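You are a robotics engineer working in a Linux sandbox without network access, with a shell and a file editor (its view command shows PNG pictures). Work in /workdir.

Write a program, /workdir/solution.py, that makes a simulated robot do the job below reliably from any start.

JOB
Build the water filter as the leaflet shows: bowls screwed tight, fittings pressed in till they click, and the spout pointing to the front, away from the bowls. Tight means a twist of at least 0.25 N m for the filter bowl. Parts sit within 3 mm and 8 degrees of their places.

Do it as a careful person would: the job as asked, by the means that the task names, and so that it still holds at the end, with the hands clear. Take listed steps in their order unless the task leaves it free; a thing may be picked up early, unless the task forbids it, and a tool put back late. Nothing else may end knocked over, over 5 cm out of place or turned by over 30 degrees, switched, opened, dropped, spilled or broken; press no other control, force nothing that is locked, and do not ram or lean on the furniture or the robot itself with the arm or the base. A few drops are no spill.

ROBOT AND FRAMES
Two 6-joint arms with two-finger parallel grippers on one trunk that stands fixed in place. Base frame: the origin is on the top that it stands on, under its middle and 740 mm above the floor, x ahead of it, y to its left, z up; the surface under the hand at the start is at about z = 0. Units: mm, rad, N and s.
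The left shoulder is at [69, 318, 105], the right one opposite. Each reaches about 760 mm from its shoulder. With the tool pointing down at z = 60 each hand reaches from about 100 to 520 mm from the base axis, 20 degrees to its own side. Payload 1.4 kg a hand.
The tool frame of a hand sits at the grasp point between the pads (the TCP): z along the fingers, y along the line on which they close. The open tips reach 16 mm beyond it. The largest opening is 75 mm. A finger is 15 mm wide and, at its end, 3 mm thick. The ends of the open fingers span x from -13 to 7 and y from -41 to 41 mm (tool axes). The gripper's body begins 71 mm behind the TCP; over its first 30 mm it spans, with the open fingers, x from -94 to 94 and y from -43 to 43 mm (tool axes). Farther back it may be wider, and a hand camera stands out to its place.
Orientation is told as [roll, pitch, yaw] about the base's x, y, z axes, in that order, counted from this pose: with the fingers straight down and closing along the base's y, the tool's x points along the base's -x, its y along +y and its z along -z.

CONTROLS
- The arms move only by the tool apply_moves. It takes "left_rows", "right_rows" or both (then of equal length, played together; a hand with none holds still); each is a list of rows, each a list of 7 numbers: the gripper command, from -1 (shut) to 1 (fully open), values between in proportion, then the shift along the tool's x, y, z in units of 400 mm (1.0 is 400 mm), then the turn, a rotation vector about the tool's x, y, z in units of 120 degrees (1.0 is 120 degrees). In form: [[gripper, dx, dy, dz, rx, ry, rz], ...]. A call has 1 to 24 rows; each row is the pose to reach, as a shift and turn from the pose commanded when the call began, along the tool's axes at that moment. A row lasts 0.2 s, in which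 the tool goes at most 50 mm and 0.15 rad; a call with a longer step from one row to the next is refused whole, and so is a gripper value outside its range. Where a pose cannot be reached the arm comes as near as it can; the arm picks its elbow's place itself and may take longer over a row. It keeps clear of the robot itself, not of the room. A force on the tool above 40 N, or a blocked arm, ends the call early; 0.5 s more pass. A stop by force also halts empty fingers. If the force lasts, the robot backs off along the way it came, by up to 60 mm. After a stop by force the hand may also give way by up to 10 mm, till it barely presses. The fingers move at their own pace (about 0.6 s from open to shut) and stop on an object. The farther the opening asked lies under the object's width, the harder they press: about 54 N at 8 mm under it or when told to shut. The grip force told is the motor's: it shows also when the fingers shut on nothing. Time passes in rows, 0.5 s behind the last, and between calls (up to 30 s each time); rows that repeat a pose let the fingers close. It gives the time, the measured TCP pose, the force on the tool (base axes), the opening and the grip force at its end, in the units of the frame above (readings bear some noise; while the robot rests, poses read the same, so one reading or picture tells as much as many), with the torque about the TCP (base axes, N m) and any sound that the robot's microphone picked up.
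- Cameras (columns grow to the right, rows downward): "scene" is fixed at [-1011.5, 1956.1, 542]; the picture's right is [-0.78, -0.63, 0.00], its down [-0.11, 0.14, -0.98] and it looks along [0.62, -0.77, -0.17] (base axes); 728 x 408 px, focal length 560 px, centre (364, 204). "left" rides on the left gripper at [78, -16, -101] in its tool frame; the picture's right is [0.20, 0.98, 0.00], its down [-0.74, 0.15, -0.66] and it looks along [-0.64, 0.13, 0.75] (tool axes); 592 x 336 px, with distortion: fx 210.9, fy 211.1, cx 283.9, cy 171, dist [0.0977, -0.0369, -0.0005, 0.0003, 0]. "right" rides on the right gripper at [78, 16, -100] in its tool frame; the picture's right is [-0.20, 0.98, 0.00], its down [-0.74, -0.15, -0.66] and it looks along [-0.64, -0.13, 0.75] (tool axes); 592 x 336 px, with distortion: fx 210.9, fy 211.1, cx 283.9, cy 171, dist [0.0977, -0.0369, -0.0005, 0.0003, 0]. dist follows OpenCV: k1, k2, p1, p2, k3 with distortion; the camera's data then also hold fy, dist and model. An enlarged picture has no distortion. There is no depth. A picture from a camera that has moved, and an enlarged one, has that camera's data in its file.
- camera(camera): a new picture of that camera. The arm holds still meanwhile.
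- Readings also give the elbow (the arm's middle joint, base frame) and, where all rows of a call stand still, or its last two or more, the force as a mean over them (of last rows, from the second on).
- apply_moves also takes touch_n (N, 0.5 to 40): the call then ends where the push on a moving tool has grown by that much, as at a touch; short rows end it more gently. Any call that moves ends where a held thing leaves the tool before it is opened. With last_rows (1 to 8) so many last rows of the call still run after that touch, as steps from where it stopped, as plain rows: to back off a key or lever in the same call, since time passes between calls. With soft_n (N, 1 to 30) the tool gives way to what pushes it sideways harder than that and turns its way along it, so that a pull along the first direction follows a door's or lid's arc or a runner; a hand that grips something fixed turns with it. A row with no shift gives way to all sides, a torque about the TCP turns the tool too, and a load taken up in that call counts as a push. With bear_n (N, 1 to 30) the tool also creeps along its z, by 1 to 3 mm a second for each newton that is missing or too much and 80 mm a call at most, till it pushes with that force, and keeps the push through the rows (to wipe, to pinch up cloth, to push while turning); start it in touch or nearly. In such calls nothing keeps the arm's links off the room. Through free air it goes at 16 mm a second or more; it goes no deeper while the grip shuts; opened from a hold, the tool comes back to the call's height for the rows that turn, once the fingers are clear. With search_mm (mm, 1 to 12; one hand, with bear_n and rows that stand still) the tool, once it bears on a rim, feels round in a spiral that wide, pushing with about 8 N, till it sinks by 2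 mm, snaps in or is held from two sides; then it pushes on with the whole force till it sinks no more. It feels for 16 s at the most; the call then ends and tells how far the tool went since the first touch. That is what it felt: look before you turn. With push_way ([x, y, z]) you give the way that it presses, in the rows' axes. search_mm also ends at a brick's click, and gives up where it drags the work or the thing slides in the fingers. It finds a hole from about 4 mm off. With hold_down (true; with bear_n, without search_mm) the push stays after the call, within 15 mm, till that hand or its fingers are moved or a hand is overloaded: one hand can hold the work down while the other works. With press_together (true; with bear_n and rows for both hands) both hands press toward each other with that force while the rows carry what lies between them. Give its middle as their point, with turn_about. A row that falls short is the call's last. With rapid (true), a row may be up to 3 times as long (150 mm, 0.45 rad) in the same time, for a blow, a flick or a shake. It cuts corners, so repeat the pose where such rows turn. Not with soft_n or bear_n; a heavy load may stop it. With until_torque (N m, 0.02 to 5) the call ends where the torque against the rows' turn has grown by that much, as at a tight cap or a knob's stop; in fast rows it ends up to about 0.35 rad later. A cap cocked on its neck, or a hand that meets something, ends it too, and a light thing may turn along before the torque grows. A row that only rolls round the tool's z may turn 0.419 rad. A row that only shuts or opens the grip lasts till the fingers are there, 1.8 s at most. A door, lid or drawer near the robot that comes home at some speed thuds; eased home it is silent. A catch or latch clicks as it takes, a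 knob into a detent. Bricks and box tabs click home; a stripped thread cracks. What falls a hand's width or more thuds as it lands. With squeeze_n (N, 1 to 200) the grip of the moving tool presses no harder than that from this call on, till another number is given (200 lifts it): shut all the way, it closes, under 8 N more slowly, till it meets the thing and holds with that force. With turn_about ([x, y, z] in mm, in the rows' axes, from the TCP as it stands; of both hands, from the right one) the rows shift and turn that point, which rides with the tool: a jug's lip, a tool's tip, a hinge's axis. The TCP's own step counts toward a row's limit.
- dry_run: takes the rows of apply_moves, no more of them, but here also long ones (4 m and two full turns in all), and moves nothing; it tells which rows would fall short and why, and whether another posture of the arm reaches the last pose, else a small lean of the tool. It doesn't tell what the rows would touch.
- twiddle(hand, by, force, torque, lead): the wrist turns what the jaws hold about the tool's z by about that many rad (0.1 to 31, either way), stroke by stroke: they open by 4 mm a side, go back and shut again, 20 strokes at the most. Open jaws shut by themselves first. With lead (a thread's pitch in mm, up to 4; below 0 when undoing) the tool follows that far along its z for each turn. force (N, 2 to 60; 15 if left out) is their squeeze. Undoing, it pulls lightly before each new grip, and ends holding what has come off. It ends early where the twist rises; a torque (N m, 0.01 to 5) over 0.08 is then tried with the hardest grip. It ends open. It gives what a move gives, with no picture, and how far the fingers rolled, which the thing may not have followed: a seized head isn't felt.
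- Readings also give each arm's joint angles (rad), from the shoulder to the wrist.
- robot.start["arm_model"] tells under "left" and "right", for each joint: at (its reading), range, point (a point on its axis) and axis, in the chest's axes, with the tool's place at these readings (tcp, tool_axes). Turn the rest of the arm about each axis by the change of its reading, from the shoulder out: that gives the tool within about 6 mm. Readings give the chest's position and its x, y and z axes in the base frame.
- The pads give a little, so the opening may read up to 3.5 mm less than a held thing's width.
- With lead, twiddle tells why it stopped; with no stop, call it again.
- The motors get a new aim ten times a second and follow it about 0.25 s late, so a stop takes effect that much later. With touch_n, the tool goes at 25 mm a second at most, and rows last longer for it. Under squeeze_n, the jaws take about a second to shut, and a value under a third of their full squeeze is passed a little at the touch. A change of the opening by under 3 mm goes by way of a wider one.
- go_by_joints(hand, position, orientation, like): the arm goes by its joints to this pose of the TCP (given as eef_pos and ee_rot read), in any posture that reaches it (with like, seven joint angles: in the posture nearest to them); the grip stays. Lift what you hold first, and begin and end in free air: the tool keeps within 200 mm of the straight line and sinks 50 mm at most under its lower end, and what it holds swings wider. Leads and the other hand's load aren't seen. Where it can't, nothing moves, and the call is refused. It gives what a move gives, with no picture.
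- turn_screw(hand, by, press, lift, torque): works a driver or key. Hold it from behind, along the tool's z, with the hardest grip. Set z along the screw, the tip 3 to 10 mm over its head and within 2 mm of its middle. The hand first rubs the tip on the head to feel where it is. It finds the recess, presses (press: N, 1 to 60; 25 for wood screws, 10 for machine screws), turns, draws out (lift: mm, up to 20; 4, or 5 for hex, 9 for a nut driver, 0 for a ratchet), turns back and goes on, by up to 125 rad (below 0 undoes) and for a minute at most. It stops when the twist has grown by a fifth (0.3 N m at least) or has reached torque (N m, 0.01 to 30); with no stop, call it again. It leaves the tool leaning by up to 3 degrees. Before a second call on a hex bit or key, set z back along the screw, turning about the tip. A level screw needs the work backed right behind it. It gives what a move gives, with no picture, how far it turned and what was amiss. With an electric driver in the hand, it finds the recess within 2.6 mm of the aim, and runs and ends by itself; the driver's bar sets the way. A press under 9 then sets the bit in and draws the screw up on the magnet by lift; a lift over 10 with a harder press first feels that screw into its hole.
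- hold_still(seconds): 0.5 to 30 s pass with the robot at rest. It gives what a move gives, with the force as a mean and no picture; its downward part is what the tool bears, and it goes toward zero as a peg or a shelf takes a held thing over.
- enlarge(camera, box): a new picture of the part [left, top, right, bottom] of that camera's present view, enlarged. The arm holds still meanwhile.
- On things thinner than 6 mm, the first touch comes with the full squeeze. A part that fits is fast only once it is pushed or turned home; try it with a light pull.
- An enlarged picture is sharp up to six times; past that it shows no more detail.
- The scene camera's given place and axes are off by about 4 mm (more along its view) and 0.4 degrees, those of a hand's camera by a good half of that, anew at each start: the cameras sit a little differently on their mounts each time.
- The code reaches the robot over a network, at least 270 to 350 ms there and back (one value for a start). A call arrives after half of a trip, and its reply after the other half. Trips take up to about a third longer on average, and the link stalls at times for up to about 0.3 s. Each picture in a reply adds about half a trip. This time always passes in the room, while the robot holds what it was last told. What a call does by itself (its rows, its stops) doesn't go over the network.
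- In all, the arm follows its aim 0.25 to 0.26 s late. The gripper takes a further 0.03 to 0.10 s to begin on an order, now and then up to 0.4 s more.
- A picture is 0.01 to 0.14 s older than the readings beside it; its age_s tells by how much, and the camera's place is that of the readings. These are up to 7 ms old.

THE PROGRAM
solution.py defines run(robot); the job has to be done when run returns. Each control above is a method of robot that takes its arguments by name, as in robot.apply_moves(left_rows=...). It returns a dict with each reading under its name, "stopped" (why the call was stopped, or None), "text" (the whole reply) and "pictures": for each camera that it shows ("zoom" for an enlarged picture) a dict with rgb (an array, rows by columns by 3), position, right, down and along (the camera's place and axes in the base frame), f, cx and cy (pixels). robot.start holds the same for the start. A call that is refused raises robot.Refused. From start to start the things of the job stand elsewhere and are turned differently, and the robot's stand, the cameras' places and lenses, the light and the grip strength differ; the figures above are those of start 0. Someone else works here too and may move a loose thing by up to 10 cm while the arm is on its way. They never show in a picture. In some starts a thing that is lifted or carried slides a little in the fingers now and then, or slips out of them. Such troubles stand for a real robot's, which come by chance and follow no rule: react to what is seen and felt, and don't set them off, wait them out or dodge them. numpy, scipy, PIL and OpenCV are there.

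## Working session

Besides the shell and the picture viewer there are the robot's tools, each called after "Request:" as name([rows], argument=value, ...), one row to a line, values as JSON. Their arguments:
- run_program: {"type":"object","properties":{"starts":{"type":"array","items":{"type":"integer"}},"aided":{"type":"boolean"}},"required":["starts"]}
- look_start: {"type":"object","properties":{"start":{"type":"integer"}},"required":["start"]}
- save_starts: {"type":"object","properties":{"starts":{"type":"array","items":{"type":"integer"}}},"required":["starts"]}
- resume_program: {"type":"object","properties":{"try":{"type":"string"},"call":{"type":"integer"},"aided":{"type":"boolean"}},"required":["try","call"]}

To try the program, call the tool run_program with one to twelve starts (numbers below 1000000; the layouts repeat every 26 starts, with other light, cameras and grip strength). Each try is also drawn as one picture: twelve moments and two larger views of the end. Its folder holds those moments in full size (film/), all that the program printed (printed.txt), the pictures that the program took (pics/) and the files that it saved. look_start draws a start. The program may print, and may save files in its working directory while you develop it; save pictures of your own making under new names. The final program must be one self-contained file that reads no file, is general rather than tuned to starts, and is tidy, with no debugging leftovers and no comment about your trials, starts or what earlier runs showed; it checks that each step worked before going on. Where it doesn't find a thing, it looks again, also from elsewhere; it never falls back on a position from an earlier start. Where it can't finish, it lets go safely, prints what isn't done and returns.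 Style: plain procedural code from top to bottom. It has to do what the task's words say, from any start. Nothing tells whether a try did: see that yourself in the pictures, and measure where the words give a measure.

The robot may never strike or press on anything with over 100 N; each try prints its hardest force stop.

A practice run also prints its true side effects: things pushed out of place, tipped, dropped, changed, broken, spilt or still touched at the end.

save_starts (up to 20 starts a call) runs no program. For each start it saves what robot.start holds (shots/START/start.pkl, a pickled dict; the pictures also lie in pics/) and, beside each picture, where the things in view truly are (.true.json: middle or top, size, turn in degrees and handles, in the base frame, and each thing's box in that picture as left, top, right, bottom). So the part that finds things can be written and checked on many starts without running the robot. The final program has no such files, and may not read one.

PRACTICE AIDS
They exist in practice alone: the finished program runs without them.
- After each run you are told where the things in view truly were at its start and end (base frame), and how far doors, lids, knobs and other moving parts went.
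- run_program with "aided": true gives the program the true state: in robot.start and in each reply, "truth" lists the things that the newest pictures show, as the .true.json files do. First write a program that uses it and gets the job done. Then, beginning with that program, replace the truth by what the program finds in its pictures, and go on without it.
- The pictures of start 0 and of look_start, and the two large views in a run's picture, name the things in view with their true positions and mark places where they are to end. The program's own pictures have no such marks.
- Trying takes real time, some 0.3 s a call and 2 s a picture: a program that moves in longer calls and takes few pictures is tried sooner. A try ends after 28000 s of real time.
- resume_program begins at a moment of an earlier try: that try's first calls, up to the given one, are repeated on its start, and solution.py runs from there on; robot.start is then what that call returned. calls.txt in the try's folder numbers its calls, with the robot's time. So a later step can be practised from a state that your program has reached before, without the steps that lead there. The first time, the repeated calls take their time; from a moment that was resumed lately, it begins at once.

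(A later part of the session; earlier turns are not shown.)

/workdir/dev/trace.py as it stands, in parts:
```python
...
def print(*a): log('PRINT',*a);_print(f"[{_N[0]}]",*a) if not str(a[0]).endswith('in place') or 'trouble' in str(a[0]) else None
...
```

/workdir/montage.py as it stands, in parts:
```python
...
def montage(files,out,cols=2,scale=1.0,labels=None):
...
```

```bash
cd /workdir && for s in 132 134 138 141; do echo $s; ls runs/040_start$s/pics | grep png | tr '\n' ' '; echo; done; cat montage.py
```

```text
132
000_left.png 000_right.png 000_scene.png 009_left.png 010_zoom.png 013_left.png 014_zoom.png 016_left.png 017_zoom.png 025_left.png 026_zoom.png 028_left.png 030_zoom.png 034_left.png 035_zoom.png 038_left.png 045_left.png 049_left.png 051_zoom.png 053_left.png 056_left.png 057_zoom.png 060_left.png 064_left.png 066_left.png 069_left.png 071_left.png 073_zoom.png 080_right.png 081_zoom.png 086_right.png 087_zoom.png 090_right.png 091_zoom.png 093_right.png 094_zoom.png 097_right.png 098_zoom.png 100_right.png 101_zoom.png 105_right.png 106_zoom.png 108_right.png 109_zoom.png 112_right.png 113_zoom.png 117_zoom.png 119_zoom.png 123_zoom.png 127_right.png 128_zoom.png 138_right.png 139_zoom.png 145_zoom.png 147_zoom.png 152_zoom.png 155_left.png 156_zoom.png 167_left.png 168_zoom.png 173_zoom.png 175_zoom.png 179_zoom.png 185_left.png 186_zoom.png 196_left.png 197_zoom.png 200_zoom.png 202_zoom.png 206_zoom.png 211_left.png 212_zoom.png 220_left.png 221_zoom.png 225_zoom.png 227_zoom.png 231_zoom.png 235_left.png 236_zoom.png 246_left.png 247_zoom.png 250_zoom.png 252_zoom.png 257_zoom.png 261_left.png 262_zoom.png 270_left.png 271_zoom.png 275_zoom.png 277_zoom.png 281_zoom.png 284_left.png 285_zoom.png 295_left.png 296_zoom.png 300_zoom.png 302_zoom.png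 307_zoom.png 310_left.png 311_zoom.png 322_left.png 323_zoom.png 326_zoom.png 328_zoom.png 332_zoom.png 335_left.png 336_zoom.png 346_left.png 347_zoom.png 352_zoom.png 354_zoom.png 360_zoom.png 364_right.png 365_zoom.png 371_right.png 372_zoom.png 466_right.png 467_zoom.png 473_zoom.png 475_zoom.png 482_zoom.png 485_left.png 486_zoom.png 492_left.png 493_zoom.png 568_left.png 569_zoom.png 574_zoom.png 576_zoom.png 581_zoom.png 585_left.png 586_zoom.png 591_left.png 592_zoom.png 680_left.png 681_zoom.png 685_zoom.png 687_zoom.png 693_zoom.png 697_left.png 698_zoom.png 711_zoom.png 713_zoom.png 
134
000_left.png 000_right.png 000_scene.png 009_left.png 010_zoom.png 015_left.png 016_zoom.png 024_left.png 025_zoom.png 027_left.png 028_zoom.png 031_left.png 032_zoom.png 035_left.png 036_zoom.png 039_left.png 044_left.png 047_left.png 049_left.png 053_left.png 056_left.png 057_zoom.png 059_left.png 062_left.png 066_left.png 068_left.png 070_zoom.png 074_right.png 075_zoom.png 077_right.png 078_zoom.png 082_right.png 083_zoom.png 086_right.png 087_zoom.png 091_right.png 092_zoom.png 094_right.png 095_zoom.png 098_right.png 100_right.png 104_zoom.png 106_zoom.png 111_zoom.png 114_left.png 115_zoom.png 123_left.png 124_zoom.png 130_zoom.png 134_zoom.png 140_zoom.png 142_zoom.png 146_zoom.png 148_left.png 150_zoom.png 162_left.png 163_zoom.png 166_zoom.png 168_zoom.png 173_zoom.png 176_left.png 177_zoom.png 189_left.png 190_zoom.png 194_zoom.png 196_zoom.png 200_zoom.png 204_left.png 205_zoom.png 213_left.png 214_zoom.png 217_zoom.png 219_zoom.png 224_zoom.png 228_left.png 229_zoom.png 240_left.png 241_zoom.png 244_zoom.png 246_zoom.png 251_zoom.png 255_left.png 256_zoom.png 265_left.png 266_zoom.png 270_zoom.png 272_zoom.png 277_zoom.png 281_left.png 282_zoom.png 291_left.png 292_zoom.png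 295_zoom.png 297_zoom.png 302_zoom.png 306_left.png 307_zoom.png 317_left.png 318_zoom.png 322_zoom.png 324_zoom.png 329_zoom.png 333_left.png 334_zoom.png 343_left.png 344_zoom.png 349_zoom.png 351_zoom.png 356_zoom.png 360_right.png 361_zoom.png 368_right.png 369_zoom.png 463_right.png 464_zoom.png 472_zoom.png 474_zoom.png 478_zoom.png 481_left.png 482_zoom.png 487_left.png 488_zoom.png 577_left.png 579_zoom.png 584_zoom.png 586_zoom.png 590_zoom.png 594_left.png 595_zoom.png 599_left.png 600_zoom.png 680_left.png 681_zoom.png 685_zoom.png 687_zoom.png 694_zoom.png 699_left.png 700_zoom.png 712_zoom.png 714_zoom.png 
138
000_left.png 000_right.png 000_scene.png 009_left.png 010_zoom.png 013_left.png 014_zoom.png 016_left.png 018_zoom.png 023_left.png 024_zoom.png 027_left.png 028_zoom.png 031_left.png 032_zoom.png 036_left.png 039_left.png 040_zoom.png 045_left.png 049_left.png 050_zoom.png 054_left.png 057_left.png 060_left.png 061_zoom.png 064_left.png 066_left.png 069_left.png 070_zoom.png 074_right.png 075_zoom.png 082_right.png 083_zoom.png 087_right.png 088_zoom.png 091_right.png 092_zoom.png 094_right.png 095_zoom.png 099_right.png 100_zoom.png 102_right.png 103_zoom.png 106_right.png 111_right.png 115_zoom.png 117_zoom.png 123_zoom.png 126_left.png 127_zoom.png 136_left.png 137_zoom.png 143_zoom.png 146_zoom.png 150_zoom.png 154_right.png 155_zoom.png 165_right.png 166_zoom.png 173_zoom.png 176_zoom.png 181_zoom.png 186_left.png 187_zoom.png 196_left.png 197_zoom.png 201_zoom.png 203_zoom.png 207_zoom.png 212_left.png 213_zoom.png 221_left.png 222_zoom.png 227_zoom.png 229_zoom.png 233_zoom.png 238_left.png 239_zoom.png 248_left.png 249_zoom.png 253_zoom.png 255_zoom.png 260_zoom.png 264_left.png 265_zoom.png 275_left.png 276_zoom.png 280_zoom.png 282_zoom.png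 287_zoom.png 291_left.png 292_zoom.png 302_left.png 303_zoom.png 307_zoom.png 309_zoom.png 313_zoom.png 318_left.png 319_zoom.png 328_left.png 329_zoom.png 334_zoom.png 336_zoom.png 341_zoom.png 344_left.png 345_zoom.png 355_left.png 356_zoom.png 360_zoom.png 362_zoom.png 369_zoom.png 374_left.png 375_zoom.png 379_left.png 380_zoom.png 389_left.png 390_zoom.png 480_left.png 481_zoom.png 488_zoom.png 490_zoom.png 494_zoom.png 498_right.png 499_zoom.png 504_right.png 505_zoom.png 591_right.png 592_zoom.png 597_zoom.png 599_zoom.png 604_zoom.png 607_right.png 608_zoom.png 612_right.png 613_zoom.png 615_right.png 616_zoom.png 687_right.png 688_zoom.png 692_zoom.png 694_zoom.png 699_zoom.png 702_right.png 703_zoom.png 717_zoom.png 720_zoom.png 723_zoom.png 725_zoom.png 728_right.png 729_zoom.png 738_zoom.png 742_zoom.png 
141
000_left.png 000_right.png 000_scene.png 009_left.png 010_zoom.png 013_left.png 014_zoom.png 016_left.png 018_zoom.png 022_left.png 023_zoom.png 026_left.png 027_zoom.png 030_left.png 031_zoom.png 034_left.png 036_left.png 037_zoom.png 040_left.png 043_left.png 044_zoom.png 048_left.png 051_left.png 055_left.png 056_zoom.png 060_left.png 063_left.png 065_left.png 071_right.png 072_zoom.png 075_right.png 076_zoom.png 078_right.png 079_zoom.png 085_right.png 086_zoom.png 088_right.png 089_zoom.png 092_right.png 093_zoom.png 095_right.png 096_zoom.png 099_right.png 100_zoom.png 104_right.png 108_zoom.png 110_zoom.png 115_zoom.png 119_left.png 120_zoom.png 129_left.png 130_zoom.png 134_zoom.png 136_zoom.png 140_zoom.png 145_left.png 146_zoom.png 157_left.png 158_zoom.png 163_zoom.png 165_zoom.png 169_zoom.png 173_left.png 174_zoom.png 181_left.png 182_zoom.png 192_left.png 193_zoom.png 198_zoom.png 200_zoom.png 204_zoom.png 208_left.png 209_zoom.png 219_left.png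 220_zoom.png 227_zoom.png 229_zoom.png 237_zoom.png 242_right.png 243_zoom.png 251_right.png 252_zoom.png 260_right.png 261_zoom.png 268_zoom.png 271_zoom.png 276_zoom.png 278_zoom.png 283_zoom.png 286_right.png 287_zoom.png 298_right.png 299_zoom.png 305_zoom.png 307_zoom.png 311_zoom.png 313_zoom.png 324_zoom.png 326_zoom.png 331_zoom.png 337_left.png 338_zoom.png 345_left.png 346_zoom.png 350_zoom.png 352_zoom.png 356_zoom.png 361_left.png 362_zoom.png 371_left.png 372_zoom.png 376_zoom.png 378_zoom.png 383_zoom.png 388_left.png 389_zoom.png 398_left.png 399_zoom.png 404_zoom.png 406_zoom.png 410_zoom.png 413_left.png 414_zoom.png 425_left.png 426_zoom.png 430_zoom.png 432_zoom.png 436_zoom.png 440_left.png 441_zoom.png 446_left.png 447_zoom.png 533_left.png 534_zoom.png 541_zoom.png 543_zoom.png 547_zoom.png 550_right.png 551_zoom.png 556_right.png 557_zoom.png 635_right.png 636_zoom.png 642_zoom.png 644_zoom.png 648_zoom.png 652_right.png 653_zoom.png 657_right.png 658_zoom.png 738_right.png 739_zoom.png 743_zoom.png 745_zoom.png 750_zoom.png 752_right.png 753_zoom.png 767_zoom.png 770_zoom.png 
import sys,cv2,numpy as np
def montage(files,out,cols=2,scale=1.0,labels=None):
    ims=[cv2.imread(f) if isinstance(f,str) else f for f in files]
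    h=max(i.shape[0] for i in ims); w=max(i.shape[1] for i in ims)
    rows=(len(ims)+cols-1)//cols
    M=np.zeros((rows*h,cols*w,3),np.uint8)
    for k,i in enumerate(ims):
        i=i.copy()
        lab=labels[k] if labels else (files[k][-28:] if isinstance(files[k],str) else str(k))
        cv2.putText(i,lab,(3,14),0,0.45,(0,0,0),3);cv2.putText(i,lab,(3,14),0,0.45,(0,255,255),1)
        M[k//cols*h:k//cols*h+i.shape[0],k%cols*w:k%cols*w+i.shape[1]]=i
    if scale!=1: M=cv2.resize(M,None,fx=scale,fy=scale,interpolation=cv2.INTER_AREA if scale<1 else cv2.INTER_CUBIC)
    cv2.imwrite(out,M)
if __name__=='__main__':
    montage(sys.argv[4:],sys.argv[1],int(sys.argv[2]),float(sys.argv[3]))
```

```bash
cd /workdir && python3 - <<'E'
from montage import montage
P=lambda s,n:f'runs/040_start{s}/pics/{n}.png'
montage([P(132,n) for n in('220_left','221_zoom','295_left')]+[P(134,n) for n in('130_zoom','134_zoom','189_left')],'tmp/a.png',3,0.8)
montage([P(135,n) for n in('135_zoom','148_zoom','150_zoom','157_zoom','160_zoom','170_zoom','172_zoom','177_zoom','182_zoom','194_zoom','196_zoom','201_zoom','205_left','206_zoom','225_zoom','227_zoom','230_right','231_zoom','238_right','239_zoom')],'tmp/b.png',4,0.65)
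montage([P(141,n) for n in('237_zoom','242_right','243_zoom','251_right','252_zoom','260_right','261_zoom','268_zoom','271_zoom','276_zoom','278_zoom','283_zoom','286_right','287_zoom','298_right','299_zoom')]+[P(138,n) for n in('717_zoom','720_zoom','723_zoom','725_zoom','728_right','729_zoom','738_zoom','742_zoom')],'tmp/c.png',4,0.65)
E
```

```text
(no output)
```

View /workdir/tmp/a.png

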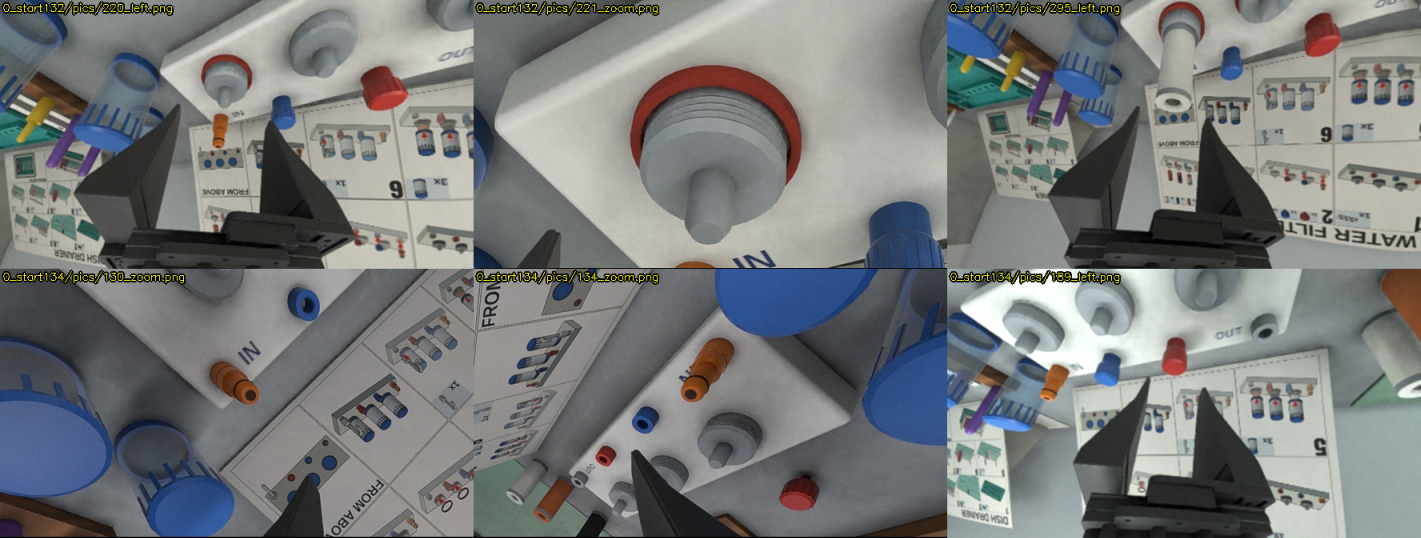

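View /workdir/tmp/b.png

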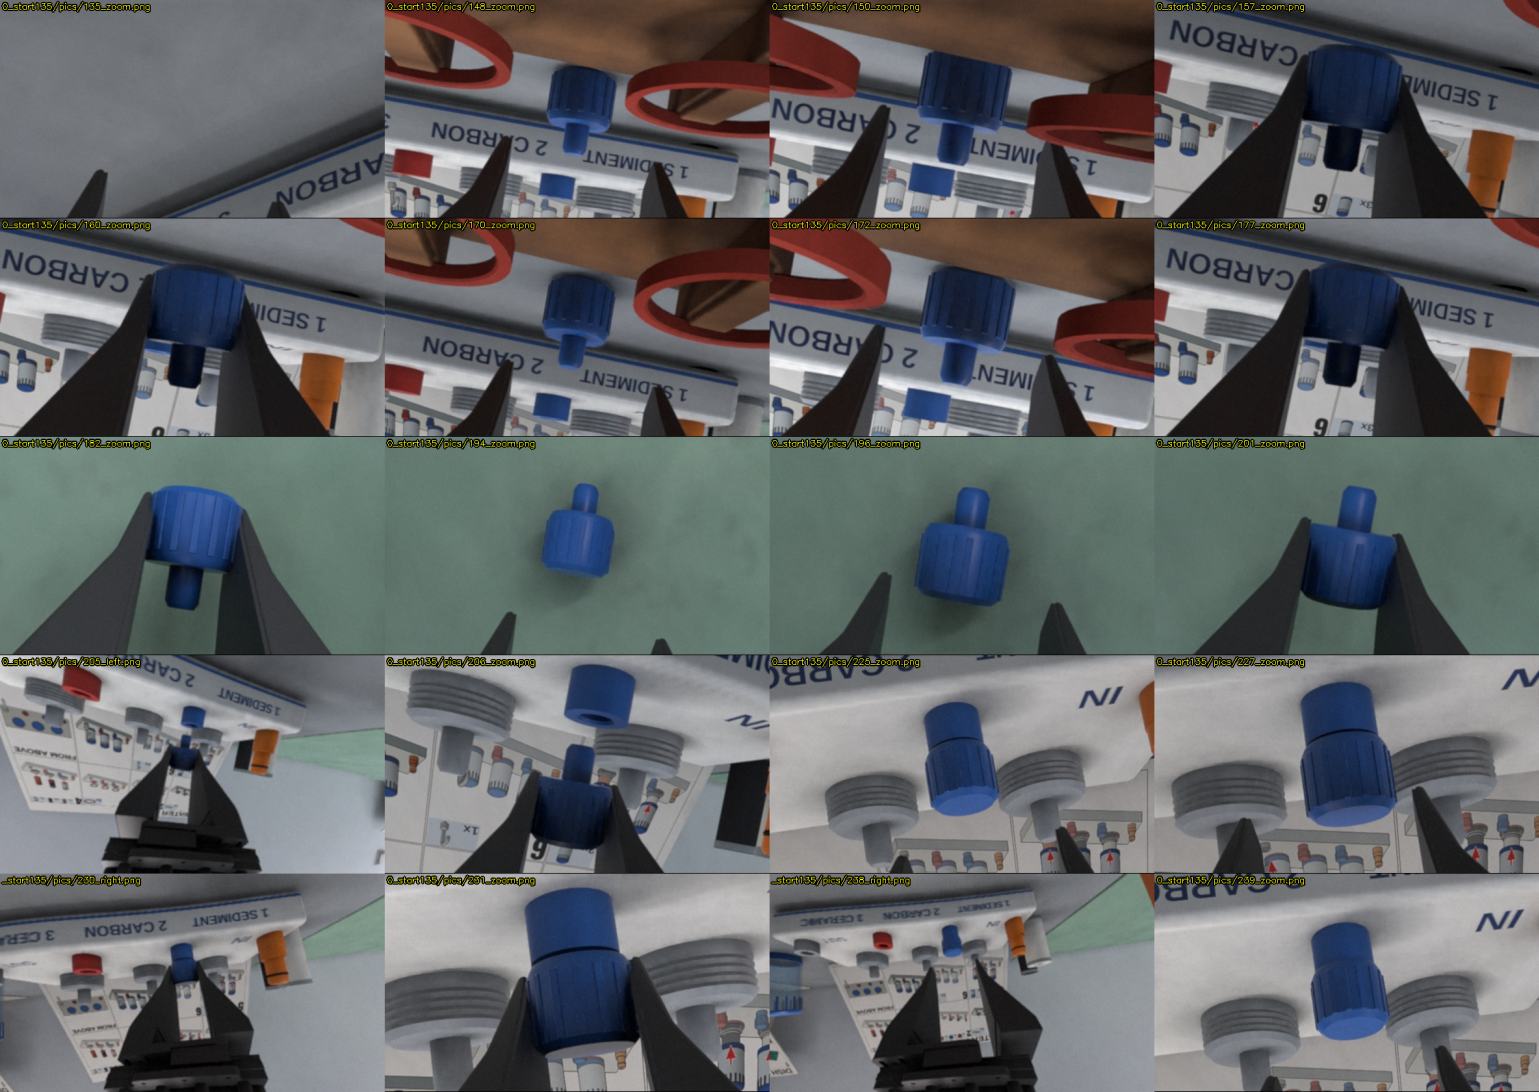

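View /workdir/tmp/c.png

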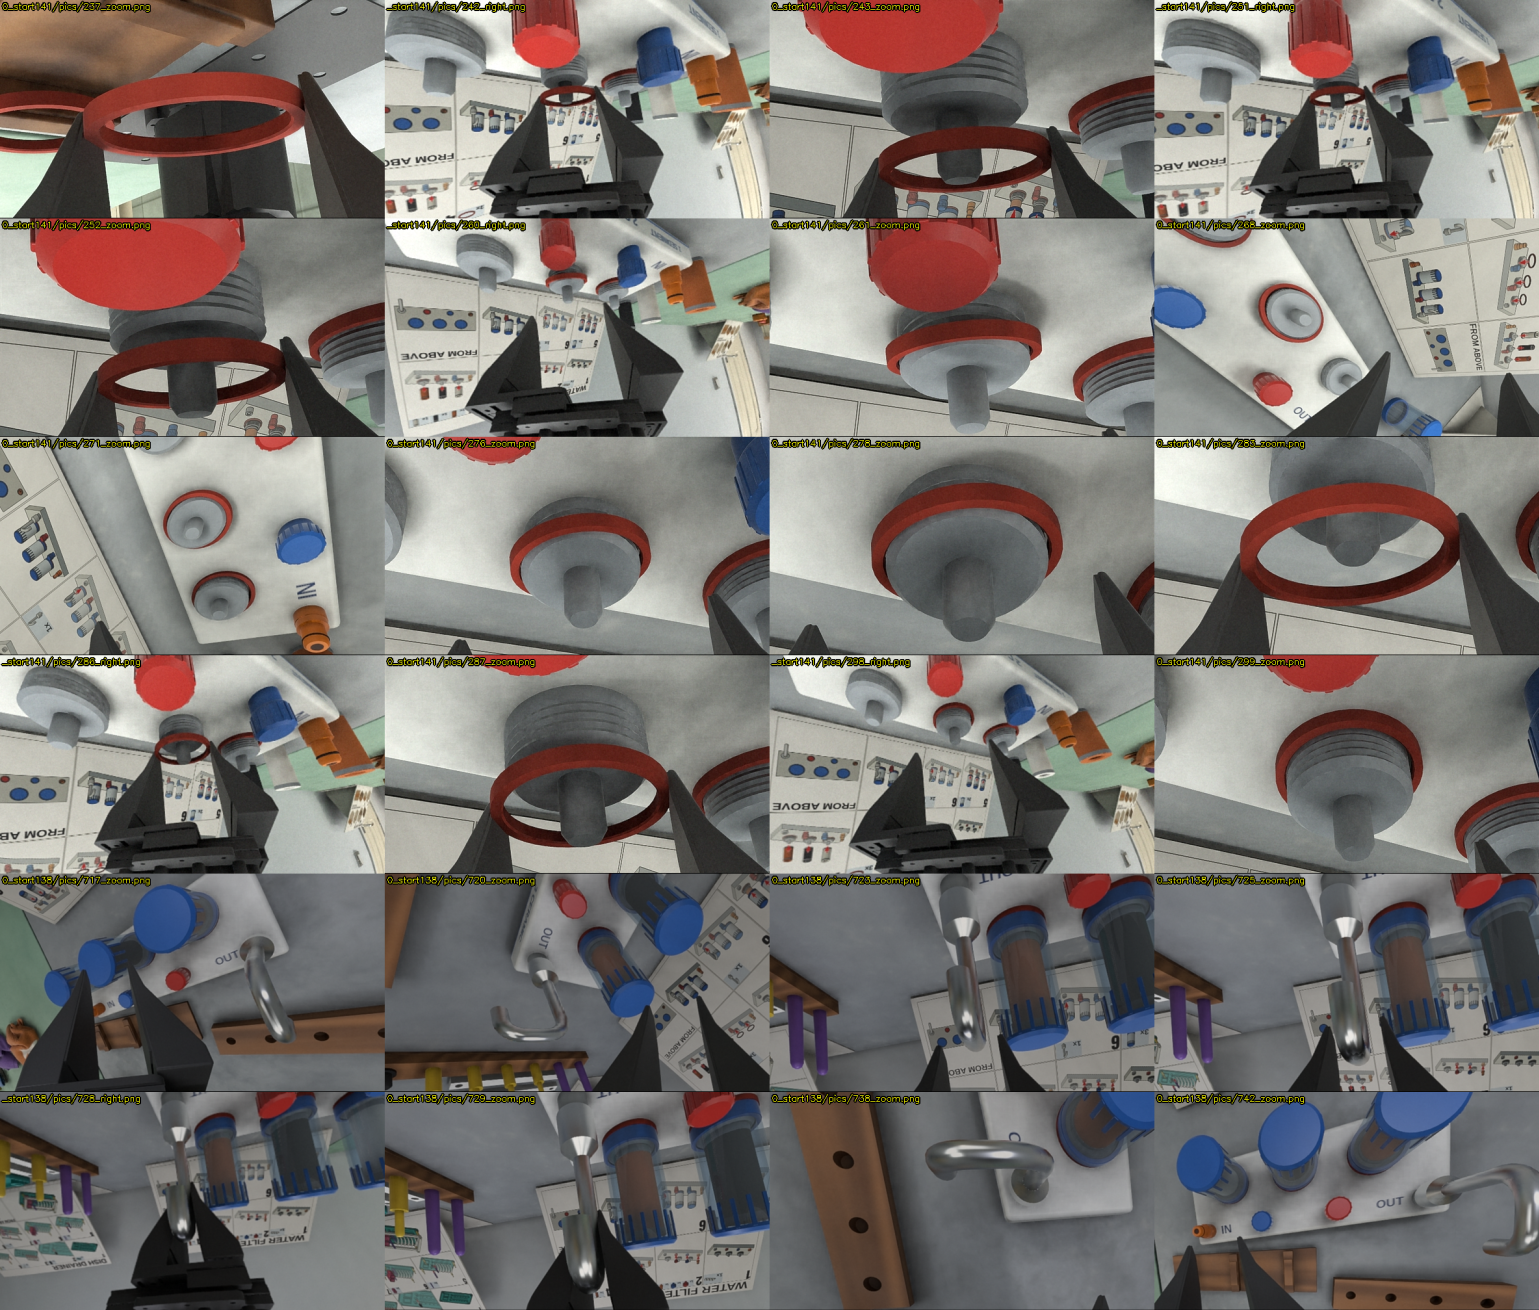

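Request:
run_program(starts=[19,149])

```text
start 19: the simulator could not run this start; take another

start 149: the program ran to its end; ended at 1532 s after 653 calls; force stops 0; side effects: none; picture: runs/041_start149/film.png
truly, at the start (base frame, mm): filter base middle [380.0, 59.0, 36.0], turned -89.0 degrees; seal ring middle [196.0, 291.0, 23.0], turned 90.0 degrees; sediment cartridge middle [273.0, 246.0, 43.0], turned -51.0 degrees; seal ring middle [196.0, 205.0, 23.0], turned 90.0 degrees; carbon cartridge middle [410.0, 253.0, 43.0], turned -75.0 degrees; seal ring middle [196.0, 119.0, 23.0], turned 90.0 degrees; ceramic cartridge middle [277.0, 163.0, 43.0], turned 13.0 degrees; filter bowl middle [254.0, -173.0, 54.0], turned 94.0 degrees; filter bowl middle [360.0, -167.0, 54.0], turned 104.0 degrees; filter bowl middle [455.0, -183.0, 54.0], turned 92.0 degrees; hose nipple middle [38.0, 84.0, 23.0], turned 38.0 degrees; blue knob middle [270.0, 44.0, 17.0], turned 23.0 degrees; red knob middle [59.0, 146.0, 17.0], turned 170.0 degrees; spout middle [187.0, -115.0, 73.0], turned 10.0 degrees; glass peg middle [404.0, -260.0, 60.0], turned 89.0 degrees; corner post middle [360.0, -260.0, 50.0], turned 90.0 degrees
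truly, at the end (base frame, mm): filter base middle [380.0, 59.0, 36.0], turned -90.0 degrees; seal ring middle [402.0, -29.0, 36.0], turned 9.0 degrees; sediment cartridge middle [401.0, 146.0, 95.0], turned -109.0 degrees; seal ring middle [401.0, 148.0, 36.0], turned 108.0 degrees; carbon cartridge middle [402.0, 59.0, 95.0], turned -102.0 degrees; seal ring middle [402.0, 60.0, 37.0], turned -10.0 degrees; ceramic cartridge middle [403.0, -28.0, 95.0], turned -2.0 degrees; filter bowl middle [401.0, 147.0, 92.0], turned -154.0 degrees; filter bowl middle [402.0, 59.0, 92.0], turned 67.0 degrees; filter bowl middle [403.0, -29.0, 92.0], turned 144.0 degrees; hose nipple middle [339.0, 190.0, 59.0], turned -60.0 degrees; blue knob middle [340.0, 102.0, 53.0], turned -57.0 degrees; red knob middle [340.0, 14.0, 53.0], turned 169.0 degrees; spout middle [319.0, -74.0, 102.0], turned -89.0 degrees; long rail middle [217.0, -560.0, 7.0], turned -90.0 degrees; drip tray middle [361.0, -560.0, 11.0], turned -90.0 degrees
hose nipple: in place
blue knob: in place
red knob: in place
seal ring 1: in place
seal ring 2: in place
seal ring 3: in place
sediment cartridge: in place
carbon cartridge: in place
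ceramic cartridge: in place
bowl 1: in place
bowl 2: in place
bowl 3: in place
spout: in place
the water filter is built
```

View /workdir/runs/041_start149/film.png

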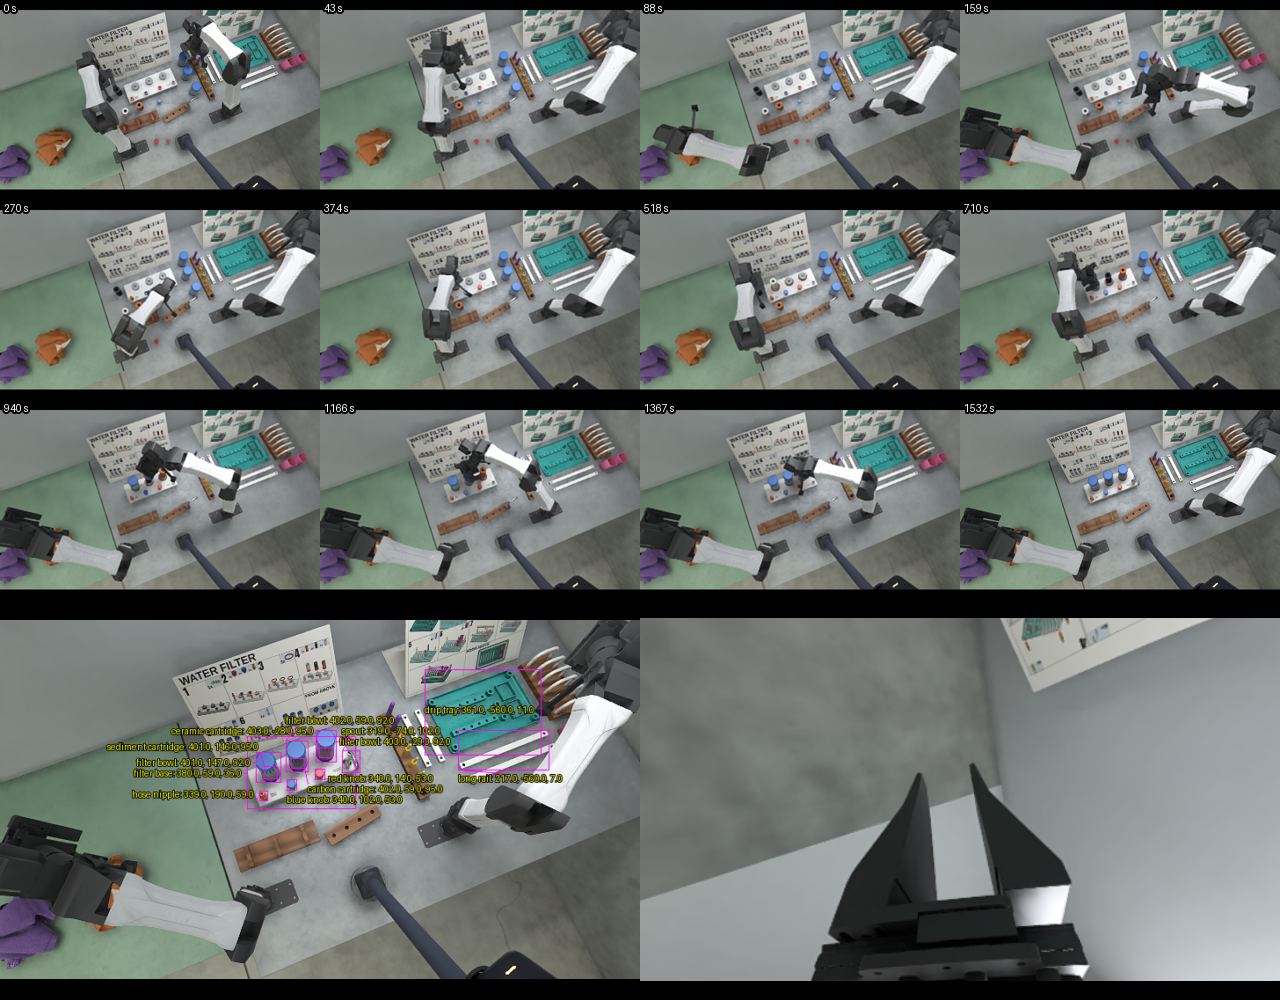

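```bash
cd /workdir && md5sum solution.py runs/040_start130/solution.py runs/041_start149/solution.py && grep -n "^import\|^from" solution.py && grep -nE "open\(|pickle|glob|\.load\(|imwrite" solution.py; grep -n "#" solution.py | grep -iE "start [0-9]|trial|earlier run|layout|debug|todo"; python3 - <<'E'
import numpy as np
b=(380,59);a=np.radians(-89.5);R=np.array([[np.cos(a),np.sin(a)],[-np.sin(a),np.cos(a)]])
H=[(-88,22),(0,22),(88,22)];P=[(-132,-40),(-44,-40),(44,-40)]
G=(([(401,148),(402,60),(402,-29)],H),([(401,146),(402,59),(403,-28)],H),([(401,147),(402,59),(403,-29)],H),([(339,190),(340,102),(340,14)],P))
print('worst %.1f mm'%max(np.linalg.norm(R@(np.array(p)-b)-q) for g,Q in G for p,q in zip(g,Q)),(R@(np.array([319,-74])-b)).round(1))
E
```

```text
73d439bfc6499a036ca3f37180462fe7  solution.py
73d439bfc6499a036ca3f37180462fe7  runs/040_start130/solution.py
73d439bfc6499a036ca3f37180462fe7  runs/041_start149/solution.py
7:import itertools
9:import cv2
10:import numpy as np
11:from scipy import ndimage
12:from scipy.sparse.csgraph import dijkstra
13:from scipy.spatial import KDTree
14:from scipy.spatial.transform import Rotation
worst 1.2 mm [132.5 -62.2]
```

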